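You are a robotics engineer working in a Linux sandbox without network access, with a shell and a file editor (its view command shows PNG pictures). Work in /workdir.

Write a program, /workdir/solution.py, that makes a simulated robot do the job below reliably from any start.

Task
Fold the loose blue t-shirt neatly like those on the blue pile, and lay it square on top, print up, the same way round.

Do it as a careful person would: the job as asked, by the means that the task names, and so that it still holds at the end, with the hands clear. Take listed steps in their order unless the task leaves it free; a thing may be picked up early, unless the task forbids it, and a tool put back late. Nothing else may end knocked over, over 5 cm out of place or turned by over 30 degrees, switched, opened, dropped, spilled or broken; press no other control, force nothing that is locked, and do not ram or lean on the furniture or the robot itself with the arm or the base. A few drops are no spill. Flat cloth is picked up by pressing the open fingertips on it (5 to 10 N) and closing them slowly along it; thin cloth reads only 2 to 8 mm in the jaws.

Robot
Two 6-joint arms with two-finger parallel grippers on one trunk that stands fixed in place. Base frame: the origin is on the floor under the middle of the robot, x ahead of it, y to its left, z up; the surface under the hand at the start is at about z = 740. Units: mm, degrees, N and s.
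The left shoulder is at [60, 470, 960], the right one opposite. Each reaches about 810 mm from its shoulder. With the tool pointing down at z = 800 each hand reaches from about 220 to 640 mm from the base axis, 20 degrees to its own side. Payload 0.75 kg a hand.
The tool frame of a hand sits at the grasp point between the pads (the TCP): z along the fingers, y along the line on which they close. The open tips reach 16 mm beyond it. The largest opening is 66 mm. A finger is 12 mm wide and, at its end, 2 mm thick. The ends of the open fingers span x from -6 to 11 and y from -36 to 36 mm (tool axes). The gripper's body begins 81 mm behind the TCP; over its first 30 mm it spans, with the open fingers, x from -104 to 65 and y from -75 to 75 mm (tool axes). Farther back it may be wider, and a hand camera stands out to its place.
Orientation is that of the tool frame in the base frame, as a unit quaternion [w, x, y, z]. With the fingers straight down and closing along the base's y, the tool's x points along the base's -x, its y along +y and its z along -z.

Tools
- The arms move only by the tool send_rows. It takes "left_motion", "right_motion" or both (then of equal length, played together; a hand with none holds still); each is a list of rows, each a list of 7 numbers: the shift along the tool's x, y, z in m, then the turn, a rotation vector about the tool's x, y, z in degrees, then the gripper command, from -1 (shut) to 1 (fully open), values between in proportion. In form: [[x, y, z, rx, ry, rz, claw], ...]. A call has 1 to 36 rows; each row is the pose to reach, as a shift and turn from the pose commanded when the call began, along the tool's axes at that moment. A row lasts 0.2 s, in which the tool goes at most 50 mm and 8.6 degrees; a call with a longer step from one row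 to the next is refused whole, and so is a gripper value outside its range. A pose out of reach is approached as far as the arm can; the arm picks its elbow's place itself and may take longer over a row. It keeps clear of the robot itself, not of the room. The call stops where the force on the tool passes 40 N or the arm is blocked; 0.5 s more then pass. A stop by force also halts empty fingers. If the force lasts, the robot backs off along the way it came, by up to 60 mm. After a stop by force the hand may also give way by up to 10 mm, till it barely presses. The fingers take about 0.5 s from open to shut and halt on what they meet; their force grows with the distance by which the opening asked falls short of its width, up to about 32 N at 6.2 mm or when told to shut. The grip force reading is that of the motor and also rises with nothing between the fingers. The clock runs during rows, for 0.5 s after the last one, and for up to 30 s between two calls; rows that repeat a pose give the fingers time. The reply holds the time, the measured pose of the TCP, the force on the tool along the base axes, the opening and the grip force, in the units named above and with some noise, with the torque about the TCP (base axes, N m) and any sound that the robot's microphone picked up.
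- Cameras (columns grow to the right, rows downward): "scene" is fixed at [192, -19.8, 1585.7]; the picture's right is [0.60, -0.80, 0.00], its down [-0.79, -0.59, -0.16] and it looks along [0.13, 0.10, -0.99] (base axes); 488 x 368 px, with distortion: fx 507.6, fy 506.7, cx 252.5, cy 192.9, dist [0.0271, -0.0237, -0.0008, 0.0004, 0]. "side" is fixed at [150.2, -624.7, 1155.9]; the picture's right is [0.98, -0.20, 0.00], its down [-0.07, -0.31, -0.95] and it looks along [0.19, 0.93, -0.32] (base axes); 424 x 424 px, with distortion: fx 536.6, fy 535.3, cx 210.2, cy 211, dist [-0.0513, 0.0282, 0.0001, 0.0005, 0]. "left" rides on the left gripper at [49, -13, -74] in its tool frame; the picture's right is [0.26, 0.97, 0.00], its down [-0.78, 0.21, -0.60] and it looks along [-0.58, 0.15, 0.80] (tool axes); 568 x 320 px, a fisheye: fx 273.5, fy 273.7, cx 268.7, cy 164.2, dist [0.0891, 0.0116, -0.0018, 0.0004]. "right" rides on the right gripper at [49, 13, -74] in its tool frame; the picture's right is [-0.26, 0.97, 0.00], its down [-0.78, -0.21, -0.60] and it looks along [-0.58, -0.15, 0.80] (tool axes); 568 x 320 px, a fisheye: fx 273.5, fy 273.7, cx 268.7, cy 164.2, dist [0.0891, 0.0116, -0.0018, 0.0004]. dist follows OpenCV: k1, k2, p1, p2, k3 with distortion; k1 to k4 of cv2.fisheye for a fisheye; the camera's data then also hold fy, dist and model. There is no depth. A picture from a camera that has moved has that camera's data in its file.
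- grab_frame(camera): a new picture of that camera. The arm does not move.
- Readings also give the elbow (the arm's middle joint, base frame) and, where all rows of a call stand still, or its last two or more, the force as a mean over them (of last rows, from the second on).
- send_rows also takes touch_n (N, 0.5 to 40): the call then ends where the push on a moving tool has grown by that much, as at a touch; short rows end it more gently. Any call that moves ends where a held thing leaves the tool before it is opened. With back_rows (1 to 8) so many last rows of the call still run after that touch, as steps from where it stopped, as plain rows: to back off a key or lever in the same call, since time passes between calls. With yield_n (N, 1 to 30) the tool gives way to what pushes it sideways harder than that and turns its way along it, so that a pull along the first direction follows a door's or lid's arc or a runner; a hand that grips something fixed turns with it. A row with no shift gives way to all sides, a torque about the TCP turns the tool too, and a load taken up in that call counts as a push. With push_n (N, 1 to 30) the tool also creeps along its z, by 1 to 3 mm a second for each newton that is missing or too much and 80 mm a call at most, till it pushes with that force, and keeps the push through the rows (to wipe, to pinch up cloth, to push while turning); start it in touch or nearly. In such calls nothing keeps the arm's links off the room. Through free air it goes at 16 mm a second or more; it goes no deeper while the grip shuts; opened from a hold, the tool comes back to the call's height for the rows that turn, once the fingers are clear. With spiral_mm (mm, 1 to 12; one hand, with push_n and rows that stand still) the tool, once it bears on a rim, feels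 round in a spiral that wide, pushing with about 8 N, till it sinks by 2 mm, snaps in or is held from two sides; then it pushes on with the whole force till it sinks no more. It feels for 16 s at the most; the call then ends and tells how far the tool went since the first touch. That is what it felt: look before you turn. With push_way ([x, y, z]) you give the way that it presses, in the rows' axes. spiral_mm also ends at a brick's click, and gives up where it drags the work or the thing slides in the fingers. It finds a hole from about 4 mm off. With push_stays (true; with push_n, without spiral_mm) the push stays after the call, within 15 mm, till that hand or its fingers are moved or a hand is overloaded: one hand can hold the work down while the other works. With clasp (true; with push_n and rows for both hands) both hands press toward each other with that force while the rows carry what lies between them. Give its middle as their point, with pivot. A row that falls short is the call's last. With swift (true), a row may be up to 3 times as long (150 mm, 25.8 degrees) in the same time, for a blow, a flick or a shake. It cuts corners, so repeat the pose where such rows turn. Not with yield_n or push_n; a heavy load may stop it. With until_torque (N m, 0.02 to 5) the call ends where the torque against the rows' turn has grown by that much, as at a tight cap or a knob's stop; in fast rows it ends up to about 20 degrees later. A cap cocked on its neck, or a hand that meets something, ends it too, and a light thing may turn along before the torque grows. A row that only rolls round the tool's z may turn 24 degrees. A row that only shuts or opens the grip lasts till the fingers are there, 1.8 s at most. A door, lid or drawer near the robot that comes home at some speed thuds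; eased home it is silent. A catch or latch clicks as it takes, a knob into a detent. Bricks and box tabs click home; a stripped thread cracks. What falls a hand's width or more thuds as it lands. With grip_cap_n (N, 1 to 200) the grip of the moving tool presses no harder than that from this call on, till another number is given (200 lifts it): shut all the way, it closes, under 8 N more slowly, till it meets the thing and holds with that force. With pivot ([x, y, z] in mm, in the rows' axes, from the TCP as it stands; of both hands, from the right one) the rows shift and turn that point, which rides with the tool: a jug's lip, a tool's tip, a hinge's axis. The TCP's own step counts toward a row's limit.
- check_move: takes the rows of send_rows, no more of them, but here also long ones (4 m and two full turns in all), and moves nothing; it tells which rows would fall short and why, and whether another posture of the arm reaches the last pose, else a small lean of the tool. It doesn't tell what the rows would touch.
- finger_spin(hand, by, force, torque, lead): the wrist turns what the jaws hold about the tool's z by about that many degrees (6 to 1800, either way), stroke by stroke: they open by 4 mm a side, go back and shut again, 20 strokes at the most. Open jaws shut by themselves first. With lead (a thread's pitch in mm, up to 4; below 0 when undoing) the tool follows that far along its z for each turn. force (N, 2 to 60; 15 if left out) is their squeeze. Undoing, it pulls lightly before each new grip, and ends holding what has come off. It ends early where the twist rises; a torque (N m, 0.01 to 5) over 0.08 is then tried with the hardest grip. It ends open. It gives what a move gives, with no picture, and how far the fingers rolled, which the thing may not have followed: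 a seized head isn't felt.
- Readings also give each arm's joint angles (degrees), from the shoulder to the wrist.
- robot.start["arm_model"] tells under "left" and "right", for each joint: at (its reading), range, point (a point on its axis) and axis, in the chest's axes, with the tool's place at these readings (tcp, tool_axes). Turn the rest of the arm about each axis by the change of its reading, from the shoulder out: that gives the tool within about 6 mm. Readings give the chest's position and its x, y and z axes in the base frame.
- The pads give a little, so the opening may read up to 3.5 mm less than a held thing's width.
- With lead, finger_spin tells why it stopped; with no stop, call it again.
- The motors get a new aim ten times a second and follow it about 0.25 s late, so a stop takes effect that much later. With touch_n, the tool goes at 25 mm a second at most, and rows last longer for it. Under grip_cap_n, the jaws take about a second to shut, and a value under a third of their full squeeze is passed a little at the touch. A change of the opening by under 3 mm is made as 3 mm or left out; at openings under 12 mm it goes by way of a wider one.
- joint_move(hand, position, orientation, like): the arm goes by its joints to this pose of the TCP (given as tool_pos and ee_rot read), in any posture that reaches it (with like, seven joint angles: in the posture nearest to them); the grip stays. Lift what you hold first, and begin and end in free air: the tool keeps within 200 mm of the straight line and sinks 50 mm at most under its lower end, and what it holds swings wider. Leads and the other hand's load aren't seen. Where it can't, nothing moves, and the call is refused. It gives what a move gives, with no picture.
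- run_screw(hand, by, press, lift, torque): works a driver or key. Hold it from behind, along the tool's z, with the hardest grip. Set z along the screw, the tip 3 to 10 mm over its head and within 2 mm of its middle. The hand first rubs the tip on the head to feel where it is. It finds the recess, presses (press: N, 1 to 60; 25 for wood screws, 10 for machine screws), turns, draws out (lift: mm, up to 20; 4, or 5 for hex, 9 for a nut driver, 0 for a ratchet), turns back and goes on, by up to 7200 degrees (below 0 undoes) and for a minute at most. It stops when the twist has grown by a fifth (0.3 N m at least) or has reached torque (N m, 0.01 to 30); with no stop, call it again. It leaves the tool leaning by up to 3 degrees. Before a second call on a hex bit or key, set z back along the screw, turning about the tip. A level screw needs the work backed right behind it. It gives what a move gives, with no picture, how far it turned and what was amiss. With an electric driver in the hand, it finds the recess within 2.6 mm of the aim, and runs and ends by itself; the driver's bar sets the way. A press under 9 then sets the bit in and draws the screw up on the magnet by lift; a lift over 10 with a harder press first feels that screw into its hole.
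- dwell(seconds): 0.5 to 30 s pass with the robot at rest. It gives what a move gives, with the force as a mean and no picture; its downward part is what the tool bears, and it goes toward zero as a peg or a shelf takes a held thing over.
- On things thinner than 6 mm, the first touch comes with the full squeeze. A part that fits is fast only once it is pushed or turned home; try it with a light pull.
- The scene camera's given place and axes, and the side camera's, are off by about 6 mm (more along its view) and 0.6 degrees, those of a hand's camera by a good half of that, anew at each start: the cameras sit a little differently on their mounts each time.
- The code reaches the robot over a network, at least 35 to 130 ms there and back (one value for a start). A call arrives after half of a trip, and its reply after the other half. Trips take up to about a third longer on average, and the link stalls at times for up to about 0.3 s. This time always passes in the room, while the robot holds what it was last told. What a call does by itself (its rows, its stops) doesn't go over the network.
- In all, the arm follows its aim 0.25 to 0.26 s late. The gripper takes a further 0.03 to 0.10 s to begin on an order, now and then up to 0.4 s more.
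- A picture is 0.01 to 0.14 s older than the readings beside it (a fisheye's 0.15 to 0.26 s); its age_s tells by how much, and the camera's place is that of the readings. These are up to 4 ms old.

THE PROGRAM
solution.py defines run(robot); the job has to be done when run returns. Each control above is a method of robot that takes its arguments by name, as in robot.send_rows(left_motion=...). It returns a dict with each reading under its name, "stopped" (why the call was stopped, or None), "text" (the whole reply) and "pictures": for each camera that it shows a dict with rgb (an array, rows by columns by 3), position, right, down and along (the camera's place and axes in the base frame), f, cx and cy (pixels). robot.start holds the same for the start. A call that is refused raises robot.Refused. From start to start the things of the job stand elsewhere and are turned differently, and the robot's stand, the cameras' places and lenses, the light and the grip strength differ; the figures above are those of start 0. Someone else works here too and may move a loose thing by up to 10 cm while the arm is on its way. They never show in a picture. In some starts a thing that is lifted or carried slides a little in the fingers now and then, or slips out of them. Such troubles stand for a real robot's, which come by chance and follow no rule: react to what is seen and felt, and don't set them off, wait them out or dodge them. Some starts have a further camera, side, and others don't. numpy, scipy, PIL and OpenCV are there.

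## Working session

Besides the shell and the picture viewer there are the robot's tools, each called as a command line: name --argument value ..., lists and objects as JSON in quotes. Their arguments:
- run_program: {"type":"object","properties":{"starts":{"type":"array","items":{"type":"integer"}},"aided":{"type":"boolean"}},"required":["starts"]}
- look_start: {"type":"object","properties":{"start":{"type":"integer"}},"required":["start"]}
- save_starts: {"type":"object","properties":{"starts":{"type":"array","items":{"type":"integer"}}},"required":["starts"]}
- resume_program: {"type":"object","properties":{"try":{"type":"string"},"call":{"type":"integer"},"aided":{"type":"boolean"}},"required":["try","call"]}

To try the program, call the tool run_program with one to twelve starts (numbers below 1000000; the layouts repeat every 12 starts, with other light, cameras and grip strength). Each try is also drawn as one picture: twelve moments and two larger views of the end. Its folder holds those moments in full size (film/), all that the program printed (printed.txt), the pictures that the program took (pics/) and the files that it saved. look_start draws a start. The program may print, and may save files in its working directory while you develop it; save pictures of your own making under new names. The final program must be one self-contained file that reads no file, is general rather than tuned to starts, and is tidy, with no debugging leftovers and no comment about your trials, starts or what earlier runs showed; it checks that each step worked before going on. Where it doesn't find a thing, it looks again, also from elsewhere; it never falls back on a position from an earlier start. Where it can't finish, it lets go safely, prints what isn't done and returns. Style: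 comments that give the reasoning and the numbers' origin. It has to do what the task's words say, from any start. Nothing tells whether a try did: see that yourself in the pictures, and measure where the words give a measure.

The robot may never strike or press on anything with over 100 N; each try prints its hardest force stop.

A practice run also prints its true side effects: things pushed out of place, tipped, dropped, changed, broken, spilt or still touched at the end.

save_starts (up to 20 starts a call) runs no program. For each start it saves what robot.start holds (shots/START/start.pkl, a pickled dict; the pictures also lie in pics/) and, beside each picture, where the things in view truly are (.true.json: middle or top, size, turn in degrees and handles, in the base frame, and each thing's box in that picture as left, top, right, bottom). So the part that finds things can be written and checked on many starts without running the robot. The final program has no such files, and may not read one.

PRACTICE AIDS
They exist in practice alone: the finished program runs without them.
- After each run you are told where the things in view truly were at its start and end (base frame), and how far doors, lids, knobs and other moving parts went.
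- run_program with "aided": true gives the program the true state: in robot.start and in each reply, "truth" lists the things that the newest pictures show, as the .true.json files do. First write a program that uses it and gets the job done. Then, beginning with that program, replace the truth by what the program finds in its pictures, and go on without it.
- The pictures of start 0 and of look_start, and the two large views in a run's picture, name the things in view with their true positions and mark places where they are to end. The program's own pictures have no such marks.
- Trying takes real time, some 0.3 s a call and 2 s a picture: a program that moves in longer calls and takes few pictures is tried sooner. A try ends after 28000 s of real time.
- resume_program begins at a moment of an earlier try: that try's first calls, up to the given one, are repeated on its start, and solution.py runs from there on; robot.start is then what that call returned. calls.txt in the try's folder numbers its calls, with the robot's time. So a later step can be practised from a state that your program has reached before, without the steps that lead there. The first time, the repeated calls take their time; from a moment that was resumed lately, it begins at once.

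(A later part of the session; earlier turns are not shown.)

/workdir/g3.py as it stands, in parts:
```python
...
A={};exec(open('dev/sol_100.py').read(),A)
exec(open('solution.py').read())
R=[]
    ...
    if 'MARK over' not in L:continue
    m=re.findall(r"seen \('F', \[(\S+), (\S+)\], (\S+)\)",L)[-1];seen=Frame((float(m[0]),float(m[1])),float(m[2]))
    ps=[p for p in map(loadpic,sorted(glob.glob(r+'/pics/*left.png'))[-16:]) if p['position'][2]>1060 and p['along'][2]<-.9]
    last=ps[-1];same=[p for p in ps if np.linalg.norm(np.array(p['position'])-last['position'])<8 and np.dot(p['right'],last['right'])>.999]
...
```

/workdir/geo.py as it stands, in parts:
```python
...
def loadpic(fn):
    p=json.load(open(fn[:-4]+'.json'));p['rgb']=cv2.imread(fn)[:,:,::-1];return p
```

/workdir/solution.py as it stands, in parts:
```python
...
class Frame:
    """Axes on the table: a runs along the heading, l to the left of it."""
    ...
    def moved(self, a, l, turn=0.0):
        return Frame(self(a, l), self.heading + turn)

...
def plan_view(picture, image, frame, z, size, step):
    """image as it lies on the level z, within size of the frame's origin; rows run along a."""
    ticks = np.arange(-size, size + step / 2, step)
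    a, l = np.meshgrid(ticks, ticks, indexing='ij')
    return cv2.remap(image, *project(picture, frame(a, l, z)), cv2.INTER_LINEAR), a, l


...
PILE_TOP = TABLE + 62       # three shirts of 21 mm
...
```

View /workdir/m2.png

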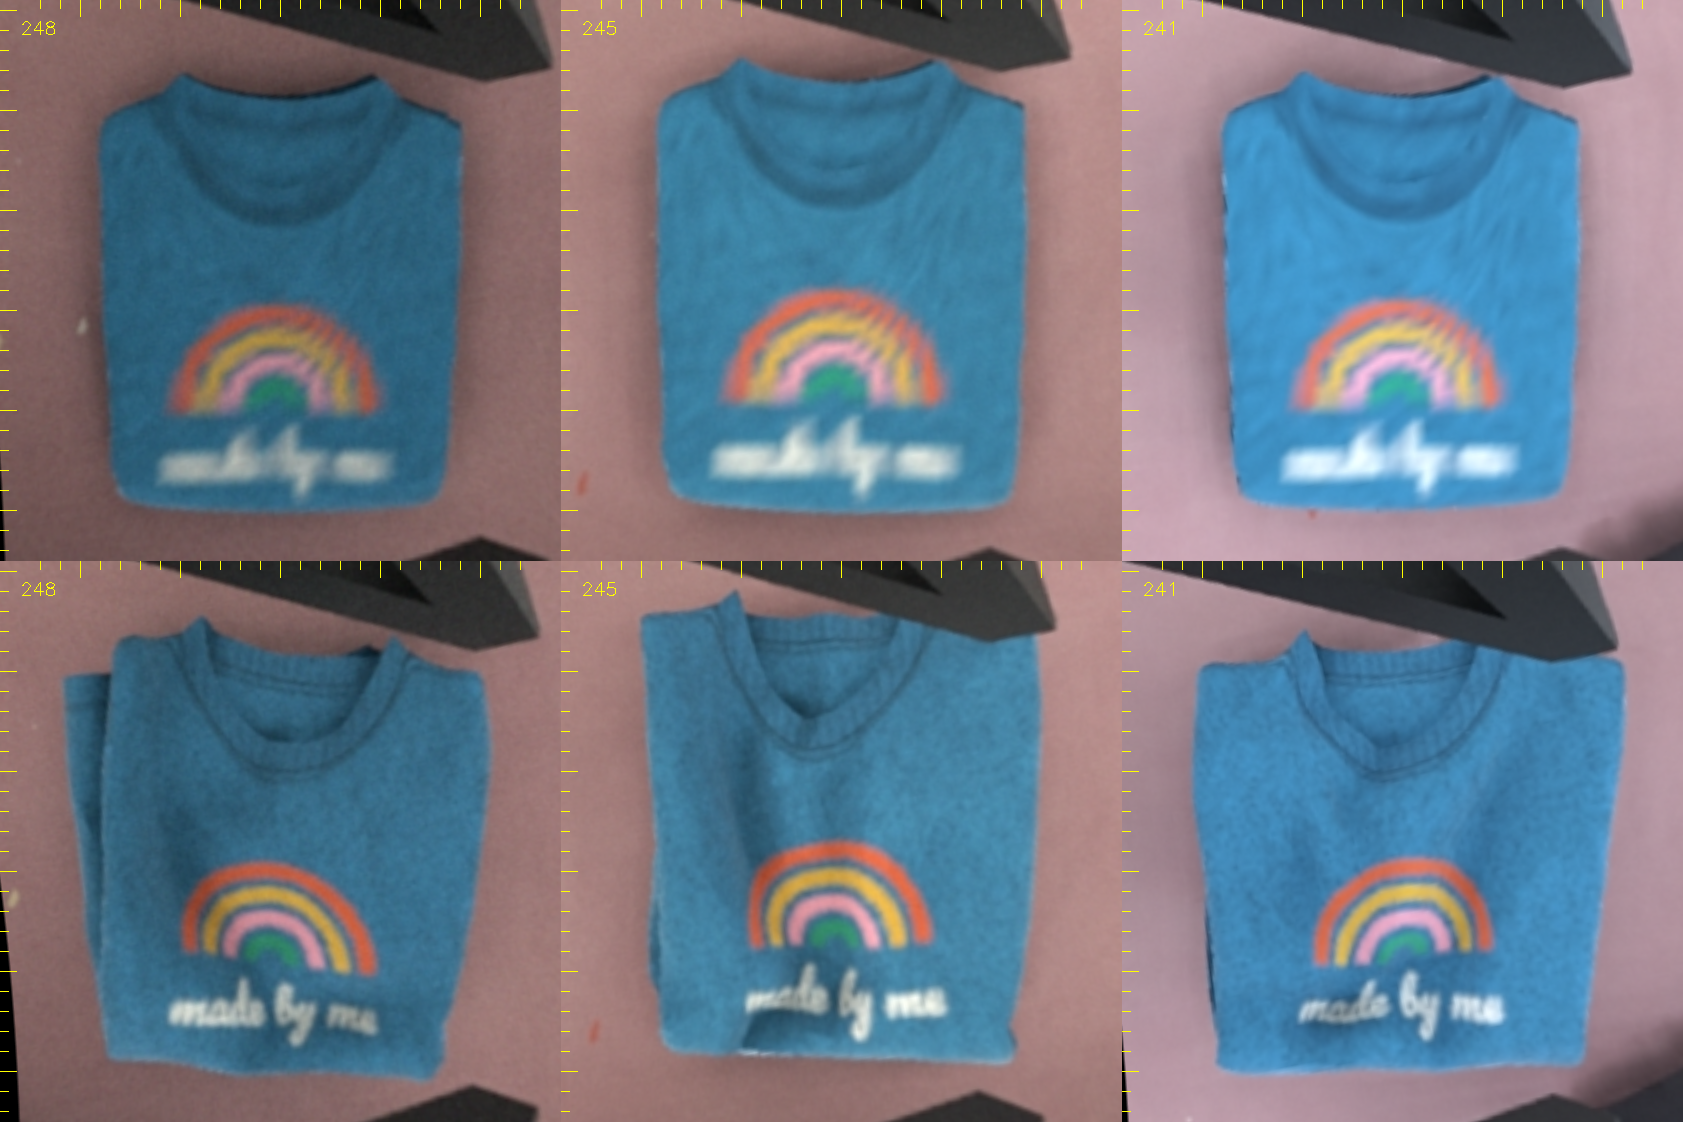

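View /workdir/m1.png

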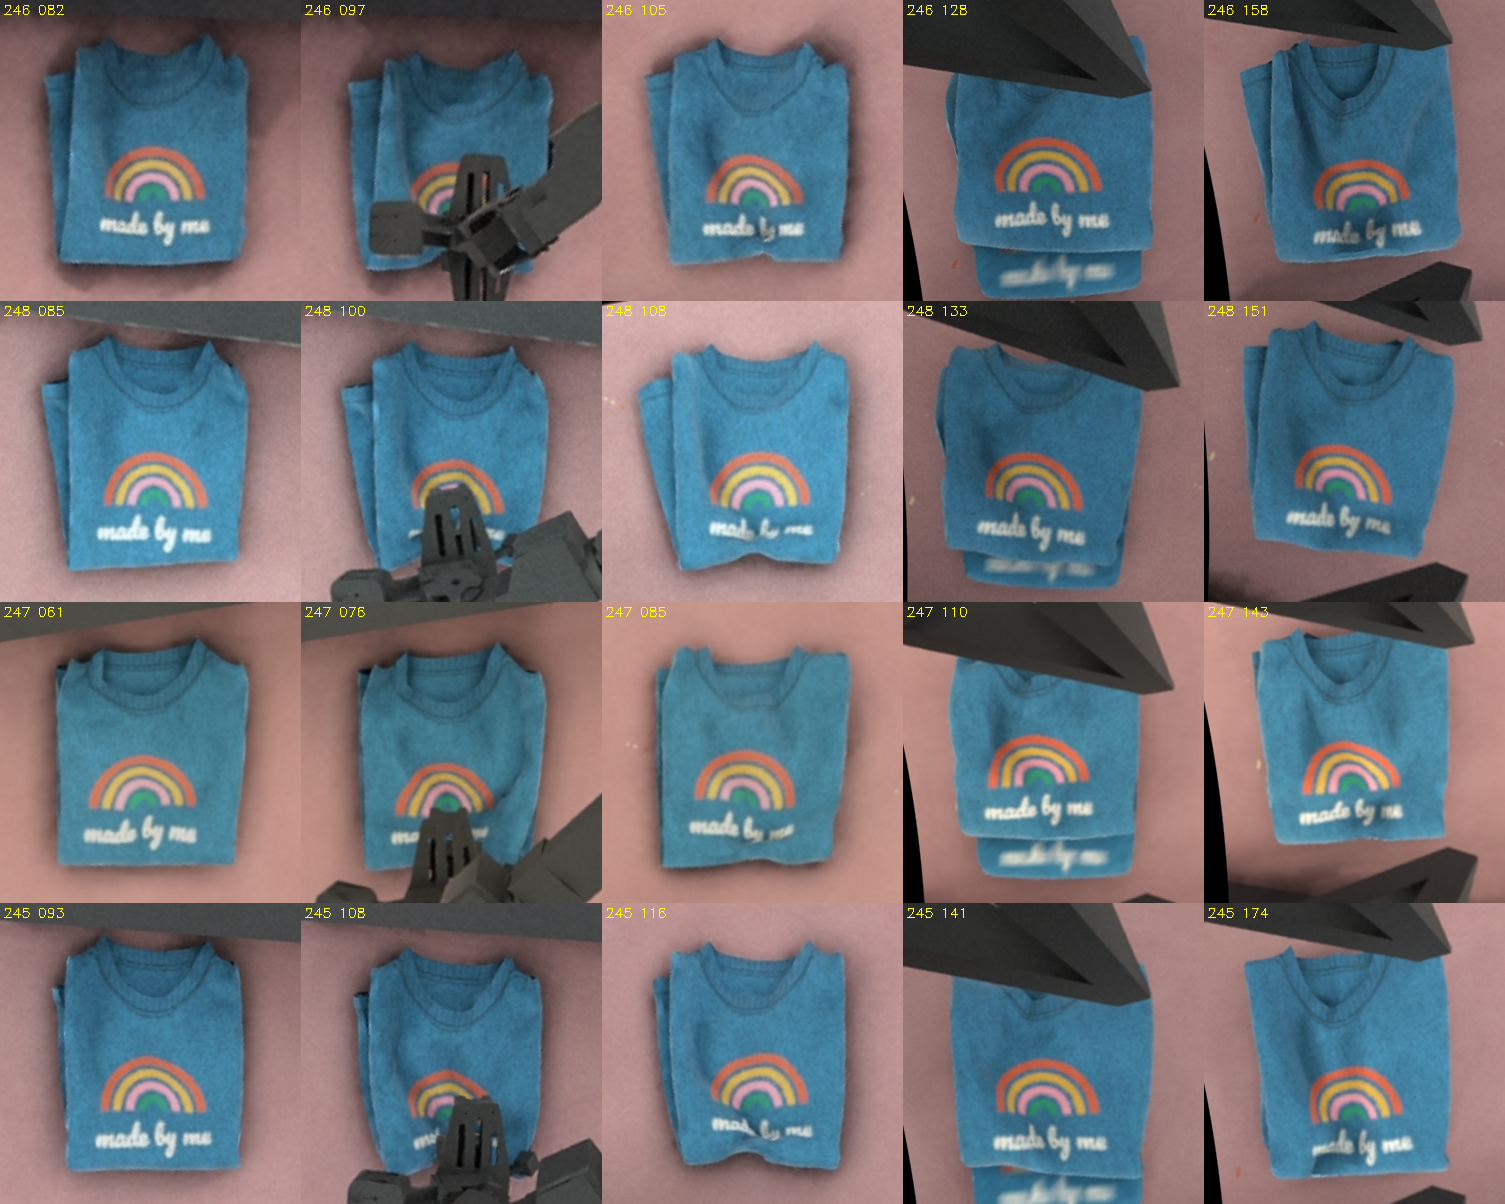

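```bash
cd /workdir; cat f7.py; python f7.py 096,097,099,100 | tail -60; head -c 1500 runs/101_start246/calls.txt; grep -n "" runs/101_start246/calls.txt | sed -n 55,85p
```

```text
import glob,re,sys,numpy as np,ast
num=lambda s:[float(x) for x in re.findall(r'-?\d+\.?\d*(?:e-?\d+)?',s)]
R=[]
for q in sys.argv[1:]:
  for r in sorted(glob.glob('runs/%s_*'%q)):
    L=open(r+'/log.txt').read();T={}
    for m in re.finditer(r'\nTRUTH (\w+) (.*)',L):T[m.group(1)]=ast.literal_eval(m.group(2))
    if 'end' not in T: continue
    def off(t):
        c=np.array(T[t]['corners'],float)[:,:2];n=np.array(T[t]['neck'],float)[:2];h=np.array(T[t]['own_corners'],float)[:2,:2]
        mid=c.mean(0);ax=(n-mid)/np.linalg.norm(n-mid);a=(c-mid)@ax;o=np.argsort(a)
        f=c[o[:2]].mean(0);e=c[o[0]]-c[o[1]];la=e/np.linalg.norm(e);la*=np.sign(ax[0]*la[1]-ax[1]*la[0])
        far=c[o[2:]];far=far[np.argsort(-far@la)];h=h[np.argsort(-h@la)]
        return (n-h.mean(0))@la,np.linalg.norm(h[0]-h[1]),(far[0]-h[0])@la,(h[1]-far[1])@la
    t=L[L.rfind('\nP '):L.rfind('CHECK square')]
    w=float(re.findall(r'\nshut .* w(\S+)',t)[-1]);w2=float(re.findall(r'\nlaid .* w(\S+)',t)[-1]);g=num(re.findall(r'\ngot (.*)',t)[-1])
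    s=[off(x) for x in('half','round','over','end')]
    row=[*[x[0] for x in s],*[x[1] for x in s],*s[1][2:],*s[3][2:],w,w2,g[0],g[1]]
    R.append(row);print(r[5:],'neck-hem',np.round(row[:4]).astype(int),'hemw',np.round(row[4:8]).astype(int),'round L R',np.round(row[8:10]).astype(int),'end L R',np.round(row[10:12]).astype(int),'w',w,w2,'got',g[:2],'n',t.count('MISS'))
R=np.array(R);np.save('dev/f7.npy',R);print(R.mean(0).round(1));print(R.std(0).round(1))
for y,n in((R[:,3],'end off'),(R[:,3]-R[:,1],'tow shift')):print(n,[np.corrcoef(R[:,j],y)[0,1].round(2).item() for j in range(R.shape[1])])
nan
nan
1 2.8 s send_rows
2 2.8 s grab_frame
3 5.9 s send_rows
4 5.9 s grab_frame
5 7.3 s send_rows
6 8.1 s send_rows
7 8.8 s send_rows
8 8.8 s grab_frame
9 10.2 s send_rows
10 11.5 s send_rows
11 12.3 s send_rows
12 12.3 s grab_frame
13 13.3 s send_rows
14 14.7 s send_rows
15 14.7 s grab_frame
16 15.6 s send_rows
17 19.5 s send_rows
18 19.6 s grab_frame
19 21.1 s send_rows
20 21.1 s grab_frame
21 23.0 s send_rows
22 26.1 s send_rows
23 26.2 s grab_frame
24 29.9 s send_rows
25 29.9 s grab_frame
26 31.3 s send_rows
27 32.1 s send_rows
28 32.1 s grab_frame
29 33.1 s send_rows
30 33.1 s grab_frame
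31 33.9 s send_rows
32 35.9 s send_rows
33 35.9 s grab_frame
34 40.0 s send_rows
35 40.0 s grab_frame
36 41.9 s send_rows
37 45.3 s send_rows
38 45.3 s grab_frame
39 50.5 s send_rows
40 50.5 s grab_frame
41 51.9 s send_rows
42 53.2 s send_rows
43 53.9 s send_rows
44 54.0 s grab_frame
45 55.0 s send_rows
46 56.3 s send_rows
47 57.2 s send_rows
48 59.0 s send_rows
49 60.7 s send_rows
50 64.7 s send_rows
51 64.7 s grab_frame
52 68.8 s send_rows
53 68.8 s grab_frame
54 68.9 s grab_frame
55 70.3 s send_rows
56 71.1 s send_rows
57 71.8 s send_rows
58 71.8 s grab_frame
59 71.9 s grab_frame
60 77.5 s send_rows
61 77.6 s grab_frame
62 82.9 s send_rows
63 83.0 s grab_frame
64 83.0 s grab_frame
65 84.8 s send_rows
66 84.8 s grab_frame
67 91.8 s send_rows
68 93.2 s send_rows
69 95.8 s send_rows
70 95.8 s grab_frame
71 100.3 s send_rows
72 100.3 s grab_frame
73 101.7 s send_rows
74 101.8 s grab_frame
75 1055:55 70.3 s send_rows
56:56 71.1 s send_rows
57:57 71.8 s send_rows
58:58 71.8 s grab_frame
59:59 71.9 s grab_frame
60:60 77.5 s send_rows
61:61 77.6 s grab_frame
62:62 82.9 s send_rows
63:63 83.0 s grab_frame
64:64 83.0 s grab_frame
65:65 84.8 s send_rows
66:66 84.8 s grab_frame
67:67 91.8 s send_rows
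68:68 93.2 s send_rows
69:69 95.8 s send_rows
70:70 95.8 s grab_frame
71:71 100.3 s send_rows
72:72 100.3 s grab_frame
73:73 101.7 s send_rows
74:74 101.8 s grab_frame
75:75 106.1 s send_rows
76:76 106.1 s grab_frame
77:77 110.1 s send_rows
78:78 110.1 s grab_frame
79:79 111.5 s send_rows
80:80 112.3 s send_rows
81:81 113.5 s send_rows
82:82 114.8 s send_rows
83:83 114.9 s grab_frame
84:84 122.8 s send_rows
85:85 124.7 s send_rows/workdir/f7.py:20: RuntimeWarning: Mean of empty slice.
  R=np.array(R);np.save('dev/f7.npy',R);print(R.mean(0).round(1));print(R.std(0).round(1))
numpy/_core/_methods.py:144: RuntimeWarning: invalid value encountered in scalar divide
  ret = ret.dtype.type(ret / rcount)
numpy/_core/_methods.py:222: RuntimeWarning: Degrees of freedom <= 0 for slice
  ret = _var(a, axis=axis, dtype=dtype, out=out, ddof=ddof,
numpy/_core/_methods.py:180: RuntimeWarning: invalid value encountered in divide
  arrmean = um.true_divide(arrmean, div, out=arrmean,
numpy/_core/_methods.py:214: RuntimeWarning: invalid value encountered in scalar divide
  ret = ret.dtype.type(ret / rcount)
Traceback (most recent call last):
  File "/workdir/f7.py", line 21, in <module>
    for y,n in((R[:,3],'end off'),(R[:,3]-R[:,1],'tow shift')):print(n,[np.corrcoef(R[:,j],y)[0,1].round(2).item() for j in range(R.shape[1])])
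                ~^^^^^
IndexError: too many indices for array: array is 1-dimensional, but 2 were indexed
```

```bash
cd /workdir; grep -n "corners\|look \|swung\|aside\|fold \|land t\|strip\|TRUTH \(drawn\|land\|half\)" runs/100_start234/log.txt | sed -n 1,60p | cut -c1-260; cat f8.py; cat f9.py
```

```text
2:  look right [-10.   3.] -6 1.0 lag [3. 2. 5.] tilt 0.0 az -28.0 rise 0
6:  look right [ 3. -4.] -6 1.0 lag [ 4.  3. 10.] tilt 0.0 az -28.0 rise -3
13:TRUTH hold0 {'corners': [[214, -168, 757], [636, -168, 745], [561, 176, 742], [215, 95, 742]], 'top_z': 778, 'own_corners': [[217, -158, 748], [215, 95, 742], [561, 176, 742], [555, -53, 768]], 'neck': [645, -77, 742]}
18:TRUTH hold0 {'corners': [[214, -163, 751], [640, -158, 745], [561, 176, 742], [215, 95, 742]], 'top_z': 775, 'own_corners': [[217, -155, 751], [215, 95, 742], [561, 176, 742], [550, -35, 765]], 'neck': [645, -77, 742]}
24:TRUTH first {'corners': [[214, -163, 750], [640, -159, 744], [561, 176, 742], [215, 95, 742]], 'top_z': 768, 'own_corners': [[218, -155, 750], [215, 95, 742], [561, 176, 742], [539, -24, 759]], 'neck': [645, -77, 742]}
25:  look left [-7.  7.] 6 0.99 lag [ 0. -3.  6.] tilt 0.0 az 28.0 rise 0
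29:  look left [9. 1.] 4 0.99 lag [ 3. -4. 15.] tilt 0.0 az 28.0 rise -1
34:  look left [-2.  2.] 4 0.99 lag [ 1. -3. 12.] tilt 0.0 az 28.0 rise -1
41:TRUTH pulled {'corners': [[250, -128, 747], [669, -63, 744], [562, 236, 741], [215, 130, 742]], 'top_z': 767, 'own_corners': [[252, -119, 749], [215, 130, 742], [543, 244, 745], [550, 55, 759]], 'neck': [662, 18, 742]}
45:TRUTH hold1 {'corners': [[250, -128, 747], [670, -61, 744], [644, 110, 747], [228, 53, 755]], 'top_z': 777, 'own_corners': [[252, -118, 749], [236, 40, 747], [581, -17, 769], [556, 22, 756]], 'neck': [663, 20, 742]}
50:TRUTH hold1 {'corners': [[250, -128, 746], [671, -62, 744], [649, 100, 745], [229, 45, 750]], 'top_z': 776, 'own_corners': [[252, -119, 748], [239, 37, 748], [581, -36, 763], [558, 11, 753]], 'neck': [663, 19, 742]}
53:strip [240. -43.] 8.1 len 436.0 w [177, 174, 170, 167, 168] off 33.9
55:TRUTH second {'corners': [[250, -128, 747], [671, -62, 744], [649, 100, 744], [229, 47, 749]], 'top_z': 778, 'own_corners': [[252, -119, 748], [239, 38, 747], [580, -28, 763], [557, 14, 756]], 'neck': [663, 20, 742]}
57:  look right [-0.  2.] -4 0.98 lag [4. 1. 5.] tilt 16.0 az 180.0 rise 0
62:  look right [-0.  3.] -6 0.98 lag [5. 2. 9.] tilt 16.0 az 180.0 rise -1
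66:strip [206. -51.] 5.8 len 438.0 w [174, 174, 172, 169, 169] off 0.0
68:TRUTH drawn {'corners': [[214, -135, 744], [635, -87, 745], [619, 76, 745], [196, 37, 748]], 'top_z': 777, 'own_corners': [[216, -116, 747], [206, 27, 746], [541, -50, 763], [522, -6, 756]], 'neck': [630, -5, 742]}
69:corners [array([420.,  84.]), array([420., -83.])]
70:  look left [ 8. -1.] -4 0.98 lag [-2.  1. -0.] tilt 30.0 az -45.0 rise 0
71:  look right [0. 5.] 0 0.98 lag [1. 0. 4.] tilt 32.0 az 45.0 rise 0
76:  look left [ 1. -3.] -4 0.97 lag [ 4. -4. 16.] tilt 30.0 az -45.0 rise 4
78:  look right [6. 5.] 2 0.98 lag [ 5.  3. 15.] tilt 32.0 az 45.0 rise -1
82:  swung [-2. -6.] tips [ 78. -55.]
83:  aside [ 3. 13.]
84:land t 81.2 | l [267.  36. 774.] e[ 5. -1.  7.] F[ 2. -2.  3.] w2.5 | r [288. -99. 774.] e[3. 1. 5.] F[1. 1. 5.] w3.0
86:TRUTH land {'corners': [[241, -141, 744], [447, -115, 748], [436, 63, 746], [218, 38, 755]], 'top_z': 795, 'own_corners': [[242, -122, 747], [228, 24, 746], [357, -51, 745], [353, -11, 757]], 'neck': [286, -22, 789]}
88:  fold [243.6 242.6] 131 hem 39
89:land t 83.2 | l [218.  28. 774.] e[ 5. -2.  6.] F[ 2. -2.  4.] w2.5 | r [ 242. -106.  774.] e[5. 2. 5.] F[2. 1. 4.] w3.0
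91:TRUTH land {'corners': [[240, -142, 744], [422, -117, 747], [409, 61, 749], [212, 40, 751]], 'top_z': 795, 'own_corners': [[241, -124, 747], [223, 22, 746], [312, -50, 745], [304, -17, 756]], 'neck': [231, -30, 788]}
93:  fold [218.2 218.2] 151 hem 60
97:TRUTH half {'corners': [[240, -143, 743], [422, -117, 746], [410, 62, 758], [212, 48, 768]], 'top_z': 777, 'own_corners': [[241, -124, 746], [223, 22, 746], [312, -50, 745], [305, -17, 756]], 'neck': [212, -31, 746]}
103:TRUTH pile {'corners': [[240, -143, 743], [422, -117, 746], [410, 62, 758], [212, 48, 768]], 'top_z': 777, 'own_corners': [[241, -124, 746], [223, 22, 746], [312, -50, 745], [305, -17, 756]], 'neck': [212, -31, 746]}
107:  look left [-6. -1.] 0 0.99 lag [-1.  0.  3.] tilt 10.0 az -270.0 rise 0
119:TRUTH round {'corners': [[431, 54, 761], [625, 93, 754], [566, 283, 743], [390, 214, 744]], 'top_z': 777, 'own_corners': [[568, 265, 746], [611, 124, 746], [511, 179, 745], [525, 145, 756]], 'neck': [612, 176, 746]}
125:TRUTH bare {'corners': [[431, 54, 761], [625, 93, 754], [566, 283, 743], [390, 214, 744]], 'top_z': 777, 'own_corners': [[568, 265, 746], [611, 124, 746], [511, 179, 745], [525, 145, 756]], 'neck': [612, 176, 746]}
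126:  look left [ 4. -2.] -2 0.99 lag [ 1. -2.  3.] tilt 0.0 az 0.0 rise 0
127:  look left [-4.  8.] 0 0.92 lag [ 1. -1. -2.] tilt 0.0 az 0.0 rise 0
130:  look left [-5. -4.] 4 0.99 lag [ 2. -2.  7.] tilt 0.0 az 0.0 rise 0
131:  look left [-1.  3.] 2 1.0 lag [ 1. -2.  6.] tilt 0.0 az 0.0 rise 0
146:TRUTH over {'corners': [[373, 402, 820], [565, 447, 810], [502, 618, 816], [331, 569, 827]], 'top_z': 851, 'own_corners': [[502, 592, 798], [534, 479, 784], [449, 527, 811], [464, 496, 818]], 'neck': [531, 529, 785]}
148:  look left [6. 0.] 0 0.99 lag [ 0. -2.  3.] tilt 0.0 az 90.0 rise 0
150:  look left [-1. -0.] 0 0.98 lag [ 2. -2.  4.] tilt 0.0 az 90.0 rise 0
164:TRUTH laid {'corners': [[360, 397, 819], [551, 448, 823], [476, 629, 797], [305, 555, 818]], 'top_z': 840, 'own_corners': [[490, 594, 806], [532, 483, 797], [434, 523, 811], [450, 493, 819]], 'neck': [519, 532, 796]}
166:  look left [-3. -1.] 0 0.92 lag [ 2. -2.  4.] tilt 0.0 az 90.0 rise 0
176:  look left [-2. -1.] -2 0.93 lag [1. 1. 3.] tilt 0.0 az 90.0 rise -2
189:TRUTH laid {'corners': [[343, 388, 818], [532, 439, 824], [460, 628, 806], [287, 545, 819]], 'top_z': 840, 'own_corners': [[472, 590, 813], [518, 477, 808], [417, 516, 811], [433, 486, 818]], 'neck': [511, 527, 810]}
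191:  look left [2. 1.] -4 0.96 lag [ 1. -1.  2.] tilt 0.0 az 90.0 rise 0
206:TRUTH laid {'corners': [[325, 387, 818], [515, 435, 826], [442, 625, 805], [269, 537, 827]], 'top_z': 840, 'own_corners': [[456, 586, 810], [501, 473, 808], [400, 512, 811], [416, 481, 818]], 'neck': [492, 522, 811]}
209:TRUTH end {'corners': [[325, 387, 818], [515, 435, 826], [442, 625, 805], [269, 537, 827]], 'top_z': 840, 'own_corners': [[456, 586, 810], [501, 473, 808], [400, 512, 811], [416, 481, 818]], 'neck': [492, 522, 811]}
import glob,numpy as np,re,sys,ast,cv2,pickle
from geo import loadpic
exec(open('dev/solution_098.py').read())
np.set_printoptions(suppress=True,linewidth=220)
num=lambda s:[float(x) for x in re.findall(r'-?\d+\.?\d*(?:e-?\d+)?',s)]
D=[];ims=[]
for r in sorted(sum((glob.glob('runs/%s_*'%q) for q in sys.argv[1:]),[])):
    L=open(r+'/log.txt').read()
    if 'TRUTH end' not in L:continue
    err=np.array(ast.literal_eval(open(r+'/ck_tow.txt').read())[1][3][1])
    pre,post=L.split('\n  aside ',1)
    s=num(re.findall(r'\nstrip (.*)',pre)[-1]);F=Frame(s[:2],s[2]);aside=num(post.split('\n')[0])[0]
    lands=[num(x) for x in re.findall(r'\nland t \S+ (.*)',post)]
    tp=[F.local(np.array([np.add(ld[0:3],ld[3:6]),np.add(ld[10:13],ld[13:16])])) for ld in lands];tips=tp[0]
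    fs=sorted(glob.glob(r+'/pics/*.png'));k=[i for i,f in enumerate(fs) if f.endswith('right.png')][-1]
    p=loadpic([f for f in fs[k:] if 'scene' in f][0]);p['position']=np.array(p['position'])+err
    hp={'left':loadpic(fs[k-1]),'right':loadpic(fs[k])};sw=[]
    for (h,side),t in zip(SIDE.items(),tips):
        for picture,lanes,z in((p,np.arange(32,70),TABLE+8),(hp[h],t[0]+np.arange(-35,20),TABLE+5)):
            _,e=edge_beyond(picture,F.moved(0,0,90*side),(45,150),-side*lanes,z)
            sw.append(side*(np.median(e)-s[4]/2) if len(e)>5 else np.nan)
    T={}
    for m in re.finditer(r'\nTRUTH (\w+) (.*)',L):T.setdefault(m.group(1),[]).append(ast.literal_eval(m.group(2)))
    def nh(t):return F.local(np.array(t['neck'],float))[1],F.local(np.array(t['own_corners'],float))[:2,1].mean()
    rb=[num(x) for x in re.findall(r'\nrainbow (.*)',post)][:len(lands)+1]
    c=num(re.findall(r'\ncorners (.*)',pre)[-1]);sh=num(re.findall(r'\nshut t \S+ (.*)',pre)[-1])
    got=F.local(np.array([np.add(sh[0:3],sh[3:6]),np.add(sh[10:13],sh[13:16])]))
    lk=[num(x)[:2] for h in('left','right') for x in [re.findall(r'\n  look %s (.*)'%h,pre[pre.rfind('\ncorners'):])[0]]]
    lks=[np.sum([num(x)[:2] for x in re.findall(r'\n  look %s (.*)'%h,pre[pre.rfind('\ncorners'):])],0) for h in('left','right')]
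    D.append(dict(lks=lks,r=r[5:],aside=aside,tips=tp,sw=sw,T0=nh(T['drawn'][-1]),T1=nh(T['land'][0]),T2=nh(T['land'][-1]),TH=nh(T['half'][-1]),rb=rb,c=c,got=got,lk=lk,w=[lands[0][9],lands[0][19]],F=s[:3],f=fs[k:k+3],err=err))
pickle.dump(D,open('dev/f8.pkl','wb'));print(len(D))
import pickle,numpy as np
np.set_printoptions(suppress=True,linewidth=220)
D=pickle.load(open('dev/f8.pkl','rb'));E=np.load('dev/f7.npy')
g=lambda f:np.array([f(d) for d in D],float)
aside=g(lambda d:d['aside']);tips=g(lambda d:d['tips'][0][:,1].mean());tips2=g(lambda d:d['tips'][-1][:,1].mean());sw=g(lambda d:d['sw'])
n0,h0=g(lambda d:d['T0']).T;n1,h1=g(lambda d:d['T1']).T;n2,h2=g(lambda d:d['T2']).T;nH,hH=g(lambda d:d['TH']).T
print('seen',np.isfinite(sw).mean(0),'mean',np.nanmean(sw,0).round(1),np.nanstd(sw,0).round(1))
for n,v in dict(n0=n0,h0=h0,n1=n1,h1=h1,n2=n2,h2=h2,nH=nH,hH=hH,tips=tips,tips2=tips2,aside=aside,off0=n0-h0,off1=n1-h1,off2=n2-h2,offH=nH-hH).items():print(n,v.mean().round(1),v.std().round(1),end=' | ')
print()
def reg(name,y,*X):
    A=np.c_[np.ones(len(y)),*X];ok=np.isfinite(A).all(1);c=np.linalg.lstsq(A[ok],y[ok],rcond=None)[0];n=ok.sum()
    print(name,n,c.round(2),'sd',y[ok].std().round(1),'->',((y[ok]-A[ok]@c).std()*np.sqrt(n/(n-A.shape[1]))).round(1))
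for i,n in enumerate(('sL','hL','sR','hR')):reg('h1-h0~'+n,h1-h0,sw[:,i]);reg('   n1-h1~tips-'+n,n1-h1,tips-sw[:,i])
S=np.where(np.isfinite(sw),sw-np.nanmean(sw,0),0)
reg('n1-n0~tips',n1-n0,tips);reg('n1~tips',n1,tips)
reg('off1~all',n1-h1,tips,S);reg('offH~all,aside',nH-hH,tips,S,aside);reg('end~all,aside',-E[:,3],tips,S,aside)
reg('offH~off1,aside',nH-hH,n1-h1,aside);reg('offH~off0',nH-hH,n0-h0);reg('end~off0',-E[:,3],n0-h0)
reg('end~aside',-E[:,3],aside)
lk=g(lambda d:np.array(d['lk']).ravel());got=g(lambda d:d['got'].ravel());c=g(lambda d:d['c']);w=g(lambda d:d['w'])
rb1=g(lambda d:d['rb'][0][2:4]);rb2=g(lambda d:d['rb'][-2][2:4]);rbH=g(lambda d:d['rb'][-1][2:4])
for n,X in dict(lk=lk,got=got,c=c,w=w,rb1=rb1,rb2=rb2,rbH=rbH,F=g(lambda d:d['F'])).items():reg('offH~'+n,nH-hH,X);reg('   end~'+n,-E[:,3],X)
print('---- clean')
t1=(n1-n0)-(h1-h0);tH=(nH-n0)-(hH-h0);tE=-E[:,3]-(n0-h0)
print('t1 tH tE',[(v.mean().round(1),v.std().round(1)) for v in(t1,tH,tE)])
m=lambda a:np.nan_to_num(np.nanmean(a-np.nanmean(a,0),1))
sc,hd=m(sw[:,[0,2]]),m(sw[:,[1,3]])
for nm,y in(('t1',t1),('tH',tH+aside),('tE',tE+aside)):
    reg(nm+'~tips,sc,hd',y,tips,sc,hd);reg(nm+'~tips,S',y,tips,S);reg(nm+'~tips,sc,hd,rb1',y,tips,sc,hd,rb1[:,0]);reg(nm+'~tips,sc,hd,lk',y,tips,sc,hd,lk);reg(nm+'~aside',y,aside)
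reg('tH~t1,aside',tH,t1,aside);reg('tE~tH',tE,tH);reg('tE~tH,w',tE,tH,E[:,12])
reg('tH~rbH',tH,rbH);reg('tE~rbH',tE,rbH)
for d,a,b,c_,e in sorted(zip(D,t1,tH,tE,E),key=lambda x:x[3]):print(d['r'],round(a),round(b),round(c_),'aside',d['aside'],'w',e[12],np.round(d['sw']),d['w'],'LR',e[10:12].round())
print('---- lk')
lks=g(lambda d:np.array(d['lks']).ravel());a1=(lk[:,1]+lk[:,3])/2;a2=(lks[:,1]+lks[:,3])/2
print('first',a1.mean().round(1),a1.std().round(1),'total',a2.mean().round(1),a2.std().round(1),'corr',np.corrcoef(a1,a2)[0,1].round(2))
run=g(lambda d:int(d['r'][:3]))
for nm,y in(('t1',t1),('tH',tH+0.8*aside),('tE',tE+0.8*aside)):
    for n2,a in(('first',a1),('total',a2)):reg(f'{nm}~tips,sc,hd,{n2}',y,tips,sc,hd,a);reg(f'{nm}~tips,sc,{n2}',y,tips,sc,a)
# fixed candidates
raw=np.clip(sw,-20,20)
def cand(ws,wh,wa):
    W=np.where(np.isfinite(raw),[ws,wh,ws,wh],0);s=np.nansum(raw*W,1)/np.maximum(W.sum(1),1e-9)
    x=tips-s-wa*a2
    print((ws,wh,wa),'x',x.mean().round(1),x.std().round(1),*[(n,(y-k*x).mean().round(1).item(),(y-k*x).std().round(1).item()) for n,y,k in(('t1',t1,0.8),('tH',tH+.8*aside,.8),('tH1',tH+.8*aside,1),('tE',tE+.8*aside,.8),('tE1',tE+.8*aside,1))])
for c_ in((1,1,0),(2,1,0),(3,1,0),(1,.01,0),(1,1,.5),(2,1,.5),(3,1,.5),(1,1,1),(2,1,1),(3,1,1),(1,.01,.5),(1,.01,1)):cand(*c_)
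for q in np.unique(run):k=run==q;print(q,'tips',tips[k].mean().round(1),'aside',aside[k].mean().round(1),'t1',t1[k].mean().round(1),'tH',tH[k].mean().round(1),'tE',tE[k].mean().round(1),'a2',a2[k].mean().round(1))
```

```bash
cd /workdir; ls runs | cut -d_ -f1 | sort -u | tail -14 | tr '\n' ' '; echo; python f7.py 092 093 094 095 096 097 099 100 | awk '{split($1,a,"start"); print a[2]%12, $0}' | sort -n -s -k1,1 | cut -c1-170
```

```text
088 089 090 091 092 093 094 095 096 097 098 099 100 101 Traceback (most recent call last):
  File "/workdir/f7.py", line 16, in <module>
    w=float(re.findall(r'\nshut .* w(\S+)',t)[-1]);w2=float(re.findall(r'\nlaid .* w(\S+)',t)[-1]);g=num(re.findall(r'\ngot (.*)',t)[-1])
            ~~~~~~~~~~~~~~~~~~~~~~~~~~~~~~~~~^^^^
IndexError: list index out of range
```

```bash
cd /workdir; for q in 088 089 090 091 092 093 094 095 096 097; do echo $q $(ls -d runs/${q}_* | wc -l) $(ls runs/${q}_*/log.txt 2>/dev/null| wc -l) $(grep -l "MARK over" runs/${q}_*/log.txt 2>/dev/null| wc -l) $(grep -l "TRUTH half" runs/${q}_*/log.txt 2>/dev/null| wc -l); done;  python f7.py 096 097 099 100 | awk '{split($1,a,"start"); print a[2]%12, $0}' | sort -n -s -k1,1 | cut -c1-170
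```

```text
088 2 2 2 2
089 12 12 12 12
090 12 12 12 12
091 12 0 0 0
092 1 1 1 0
093 1 1 1 0
094 1 1 1 0
095 1 1 1 0
096 12 12 12 12
097 12 12 12 12
0 096_start180 neck-hem [ 4  4 25 26] hemw [131 131 150 147] round L R [20 26] end L R [21 -4] w 10.4 10.1 got [103.0, 68.0] n 0
0 097_start192 neck-hem [-11 -12   2   3] hemw [155 155 153 153] round L R [12 18] end L R [20 15] w 10.8 10.2 got [102.0, 69.0] n 0
0 099_start216 neck-hem [-2 -3 15 18] hemw [160 161 146 149] round L R [14  8] end L R [24 17] w 9.6 9.2 got [102.0, 68.0] n 0
0 100_start228 neck-hem [-13 -13   2   5] hemw [155 154 146 147] round L R [11 17] end L R [17  4] w 11.5 11.5 got [102.0, 68.0] n 0
0 [-11.9 -13.9   2.4   2.2 146.3 146.2 140.5 142.7  16.6  22.1  26.1  21.
0    9.8   9.3 102.   70.7]
0 [11.6 12.2 12.9 13.6 12.  11.9 12.  12.4 10.  11.4 11.1 11.3  1.1  1.
0   1.1  3.1]
0 end off [0.85, 0.85, 0.98, 1.0, -0.22, -0.22, -0.02, -0.04, 0.29, -0.36, 0.35, -0.48, -0.03, -0.09, -0.04, -0.47]
0 tow shift [-0.08, -0.09, 0.36, 0.45, -0.25, -0.23, 0.03, 0.03, 0.02, 0.3, 0.09, -0.46, -0.15, -0.2, 0.25, -0.05]
1 096_start181 neck-hem [-34 -34 -11  -7] hemw [144 144 136 141] round L R [ 7 38] end L R [ 8 28] w 9.8 8.6 got [103.0, 68.0] n 0
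1 097_start193 neck-hem [ -6 -12   5   5] hemw [149 150 148 149] round L R [-2 31] end L R [13 36] w 11.6 10.9 got [101.0, 73.0] n 0
1 099_start217 neck-hem [-21 -23  -8  -8] hemw [147 147 138 138] round L R [ 7 36] end L R [16 25] w 9.8 9.1 got [103.0, 69.0] n 0
1 100_start229 neck-hem [-14 -17   8  14] hemw [123 124 128 129] round L R [30 46] end L R [40 25] w 11.1 10.5 got [102.0, 73.0] n 0
2 096_start182 neck-hem [-21 -23  -6  -6] hemw [141 140 134 134] round L R [25 39] end L R [31 35] w 8.7 8.1 got [101.0, 72.0] n 0
2 097_start194 neck-hem [-7 -6 -1  1] hemw [133 133 134 134] round L R [30 17] end L R [32 15] w 10.4 9.6 got [101.0, 69.0] n 0
2 099_start218 neck-hem [-5 -5 20 26] hemw [150 152 155 152] round L R [ 9 10] end L R [20 16] w 8.3 7.4 got [102.0, 68.0] n 0
2 100_start230 neck-hem [-22 -26  -6  -6] hemw [142 143 140 139] round L R [27  2] end L R [23 16] w 10.9 10.4 got [101.0, 76.0] n 0
3 096_start183 neck-hem [-21 -28 -14 -13] hemw [139 140 136 133] round L R [ 2 42] end L R [27 35] w 9.9 9.2 got [105.0, 70.0] n 0
3 097_start195 neck-hem [-23 -27  -7  -9] hemw [151 150 140 145] round L R [ 7 32] end L R [24 14] w 10.9 10.1 got [103.0, 70.0] n 0
3 099_start219 neck-hem [-4 -5 34 36] hemw [130 131 135 141] round L R [22 27] end L R [ 53 -14] w 7.2 6.7 got [104.0, 68.0] n 0
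3 100_start231 neck-hem [-22 -26  -8  -8] hemw [142 142 136 134] round L R [19 32] end L R [32 22] w 11.5 10.1 got [103.0, 74.0] n 0
4 096_start184 neck-hem [ 4  2 16 13] hemw [134 135 118 119] round L R [32 15] end L R [50 20] w 11.6 9.5 got [103.0, 73.0] n 0
4 097_start196 neck-hem [-26 -28 -17 -22] hemw [142 141 136 142] round L R [15 40] end L R [17 37] w 10.3 9.5 got [102.0, 73.0] n 0
4 099_start220 neck-hem [-11 -12   5   5] hemw [155 158 146 149] round L R [13 10] end L R [26 18] w 11.6 10.5 got [103.0, 68.0] n 0
4 100_start232 neck-hem [-35 -39 -17 -17] hemw [149 149 143 148] round L R [16 42] end L R [20 31] w 7.8 7.3 got [104.0, 81.0] n 0
5 096_start185 neck-hem [ 7  7 23 18] hemw [160 159 140 143] round L R [18 13] end L R [19 29] w 8.1 8.1 got [101.0, 72.0] n 0
5 097_start197 neck-hem [-6 -7 -5  0] hemw [153 153 157 162] round L R [ 7 22] end L R [17 43] w 9.9 9.8 got [101.0, 68.0] n 0
5 099_start221 neck-hem [-13 -14  -5  -5] hemw [143 142 135 136] round L R [17 15] end L R [24 34] w 9.1 9.1 got [104.0, 67.0] n 0
5 100_start233 neck-hem [-13 -16  -4  -3] hemw [149 148 140 139] round L R [19 16] end L R [25 26] w 9.0 8.4 got [102.0, 67.0] n 0
6 096_start186 neck-hem [-4 -7  9  6] hemw [151 149 128 132] round L R [10 18] end L R [27 30] w 8.8 8.3 got [102.0, 71.0] n 0
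6 097_start198 neck-hem [-13 -14   0  -5] hemw [154 152 144 147] round L R [10 17] end L R [21 24] w 10.0 9.8 got [100.0, 70.0] n 0
6 099_start222 neck-hem [-14 -16   3  -1] hemw [152 150 139 146] round L R [11 24] end L R [29 23] w 8.5 8.0 got [100.0, 68.0] n 0
6 100_start234 neck-hem [-21 -24  -9 -12] hemw [147 147 117 122] round L R [18 34] end L R [41 40] w 8.8 8.5 got [102.0, 69.0] n 0
7 096_start187 neck-hem [-22 -24  -9  -9] hemw [146 150 150 151] round L R [15 23] end L R [28 22] w 10.5 10.2 got [103.0, 71.0] n 0
7 097_start199 neck-hem [-19 -20  -8  -9] hemw [155 157 138 144] round L R [24 10] end L R [32 22] w 10.4 10.1 got [102.0, 77.0] n 0
7 099_start223 neck-hem [-21 -23  -4  -6] hemw [146 146 145 150] round L R [12 26] end L R [23 11] w 11.1 10.7 got [101.0, 71.0] n 0
7 100_start235 neck-hem [-6 -9  1  1] hemw [130 130 127 124] round L R [36 24] end L R [34 27] w 9.9 8.8 got [101.0, 71.0] n 0
8 096_start188 neck-hem [ 7  6 23 22] hemw [143 143 136 131] round L R [34  0] end L R [53  1] w 9.0 8.2 got [101.0, 70.0] n 0
8 097_start200 neck-hem [-25 -24 -10 -13] hemw [156 155 151 153] round L R [13 22] end L R [16 20] w 9.6 9.3 got [100.0, 76.0] n 0
8 099_start224 neck-hem [-4 -6  6  4] hemw [157 158 153 153] round L R [16 10] end L R [22 24] w 9.4 9.1 got [100.0, 70.0] n 0
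8 100_start236 neck-hem [-16 -18  -3 -11] hemw [155 154 152 151] round L R [16 15] end L R [25 19] w 9.5 8.7 got [104.0, 74.0] n 0
9 096_start189 neck-hem [17 14 36 37] hemw [157 157 165 170] round L R [10 16] end L R [22 21] w 12.0 10.5 got [102.0, 65.0] n 0
9 097_start201 neck-hem [-5 -7 14  9] hemw [156 155 128 140] round L R [17  8] end L R [27 18] w 9.8 9.4 got [102.0, 71.0] n 0
9 099_start225 neck-hem [-12 -14   4   4] hemw [144 143 142 144] round L R [23 26] end L R [27 22] w 10.0 9.6 got [100.0, 71.0] n 0
9 100_start237 neck-hem [-25 -26   0   3] hemw [150 150 159 163] round L R [ 7 32] end L R [-2 -3] w 8.8 8.6 got [102.0, 71.0] n 0
10 096_start190 neck-hem [ -9 -11   1   2] hemw [131 130 141 140] round L R [12 32] end L R [23  8] w 11.5 10.4 got [102.0, 69.0] n 0
10 097_start202 neck-hem [-11 -11   6   4] hemw [135 134 128 133] round L R [14 28] end L R [34 33] w 10.8 10.2 got [102.0, 69.0] n 0
10 099_start226 neck-hem [ 7  6 10 10] hemw [151 151 143 147] round L R [12  5] end L R [20 22] w 9.2 8.7 got [102.0, 69.0] n 0
10 100_start238 neck-hem [-37 -42 -24 -24] hemw [156 157 148 150] round L R [ 5 30] end L R [19 26] w 8.9 8.6 got [102.0, 73.0] n 0
11 096_start191 neck-hem [-6 -6  9 11] hemw [158 157 151 154] round L R [14 10] end L R [24 15] w 10.0 9.7 got [102.0, 69.0] n 0
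11 097_start203 neck-hem [ 4  2 20 21] hemw [93 94 93 95] round L R [58 28] end L R [60 24] w 8.4 7.8 got [102.0, 70.0] n 0
11 099_start227 neck-hem [-5 -6 -1 -1] hemw [160 161 149 154] round L R [14  3] end L R [27 16] w 9.7 9.4 got [102.0, 68.0] n 0
11 100_start239 neck-hem [-17 -22  -2  -5] hemw [156 155 148 153] round L R [16 28] end L R [21 20] w 8.2 7.5 got [101.0, 78.0] n 0
```

```bash
cd /workdir; python f7.py 096 097 099 100 > /tmp/f7.txt; cat > g4.py <<'E'
import glob,cv2,numpy as np,sys,re,ast
from geo import *
exec(open('solution.py').read())
O={l.split()[0]:int(re.findall(r'-?\d+',l.split('neck-hem')[1])[3]) for l in open('/tmp/f7.txt') if 'neck-hem' in l}
ims=[]
for k,o in sorted(O.items(),key=lambda x:x[1]):
    if -9<o<9:continue
    r='runs/'+k;L=open(r+'/log.txt').read()
    m=re.findall(r"seen \('F', \[(\S+), (\S+)\], (\S+)\)",L)[-1];G=Frame((float(m[0]),float(m[1])),float(m[2]))
    last=loadpic(sorted(glob.glob(r+'/pics/*left.png'))[-1])
    im=np.ascontiguousarray(plan_view(last,np.ascontiguousarray(last['rgb'][:,:,::-1]),G.moved(115,0),PILE_TOP+10,135,1)[0][::-1,::-1])
    cv2.putText(im,k[-3:]+' %+d'%o,(3,14),0,0.5,(0,255,255),1);ims.append(im)
c=6
while len(ims)%c:ims.append(ims[0]*0)
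cv2.imwrite('m.png',np.vstack([np.hstack(ims[i:i+c]) for i in range(0,len(ims),c)]))
E
python g4.py
```

```text
(no output)
```

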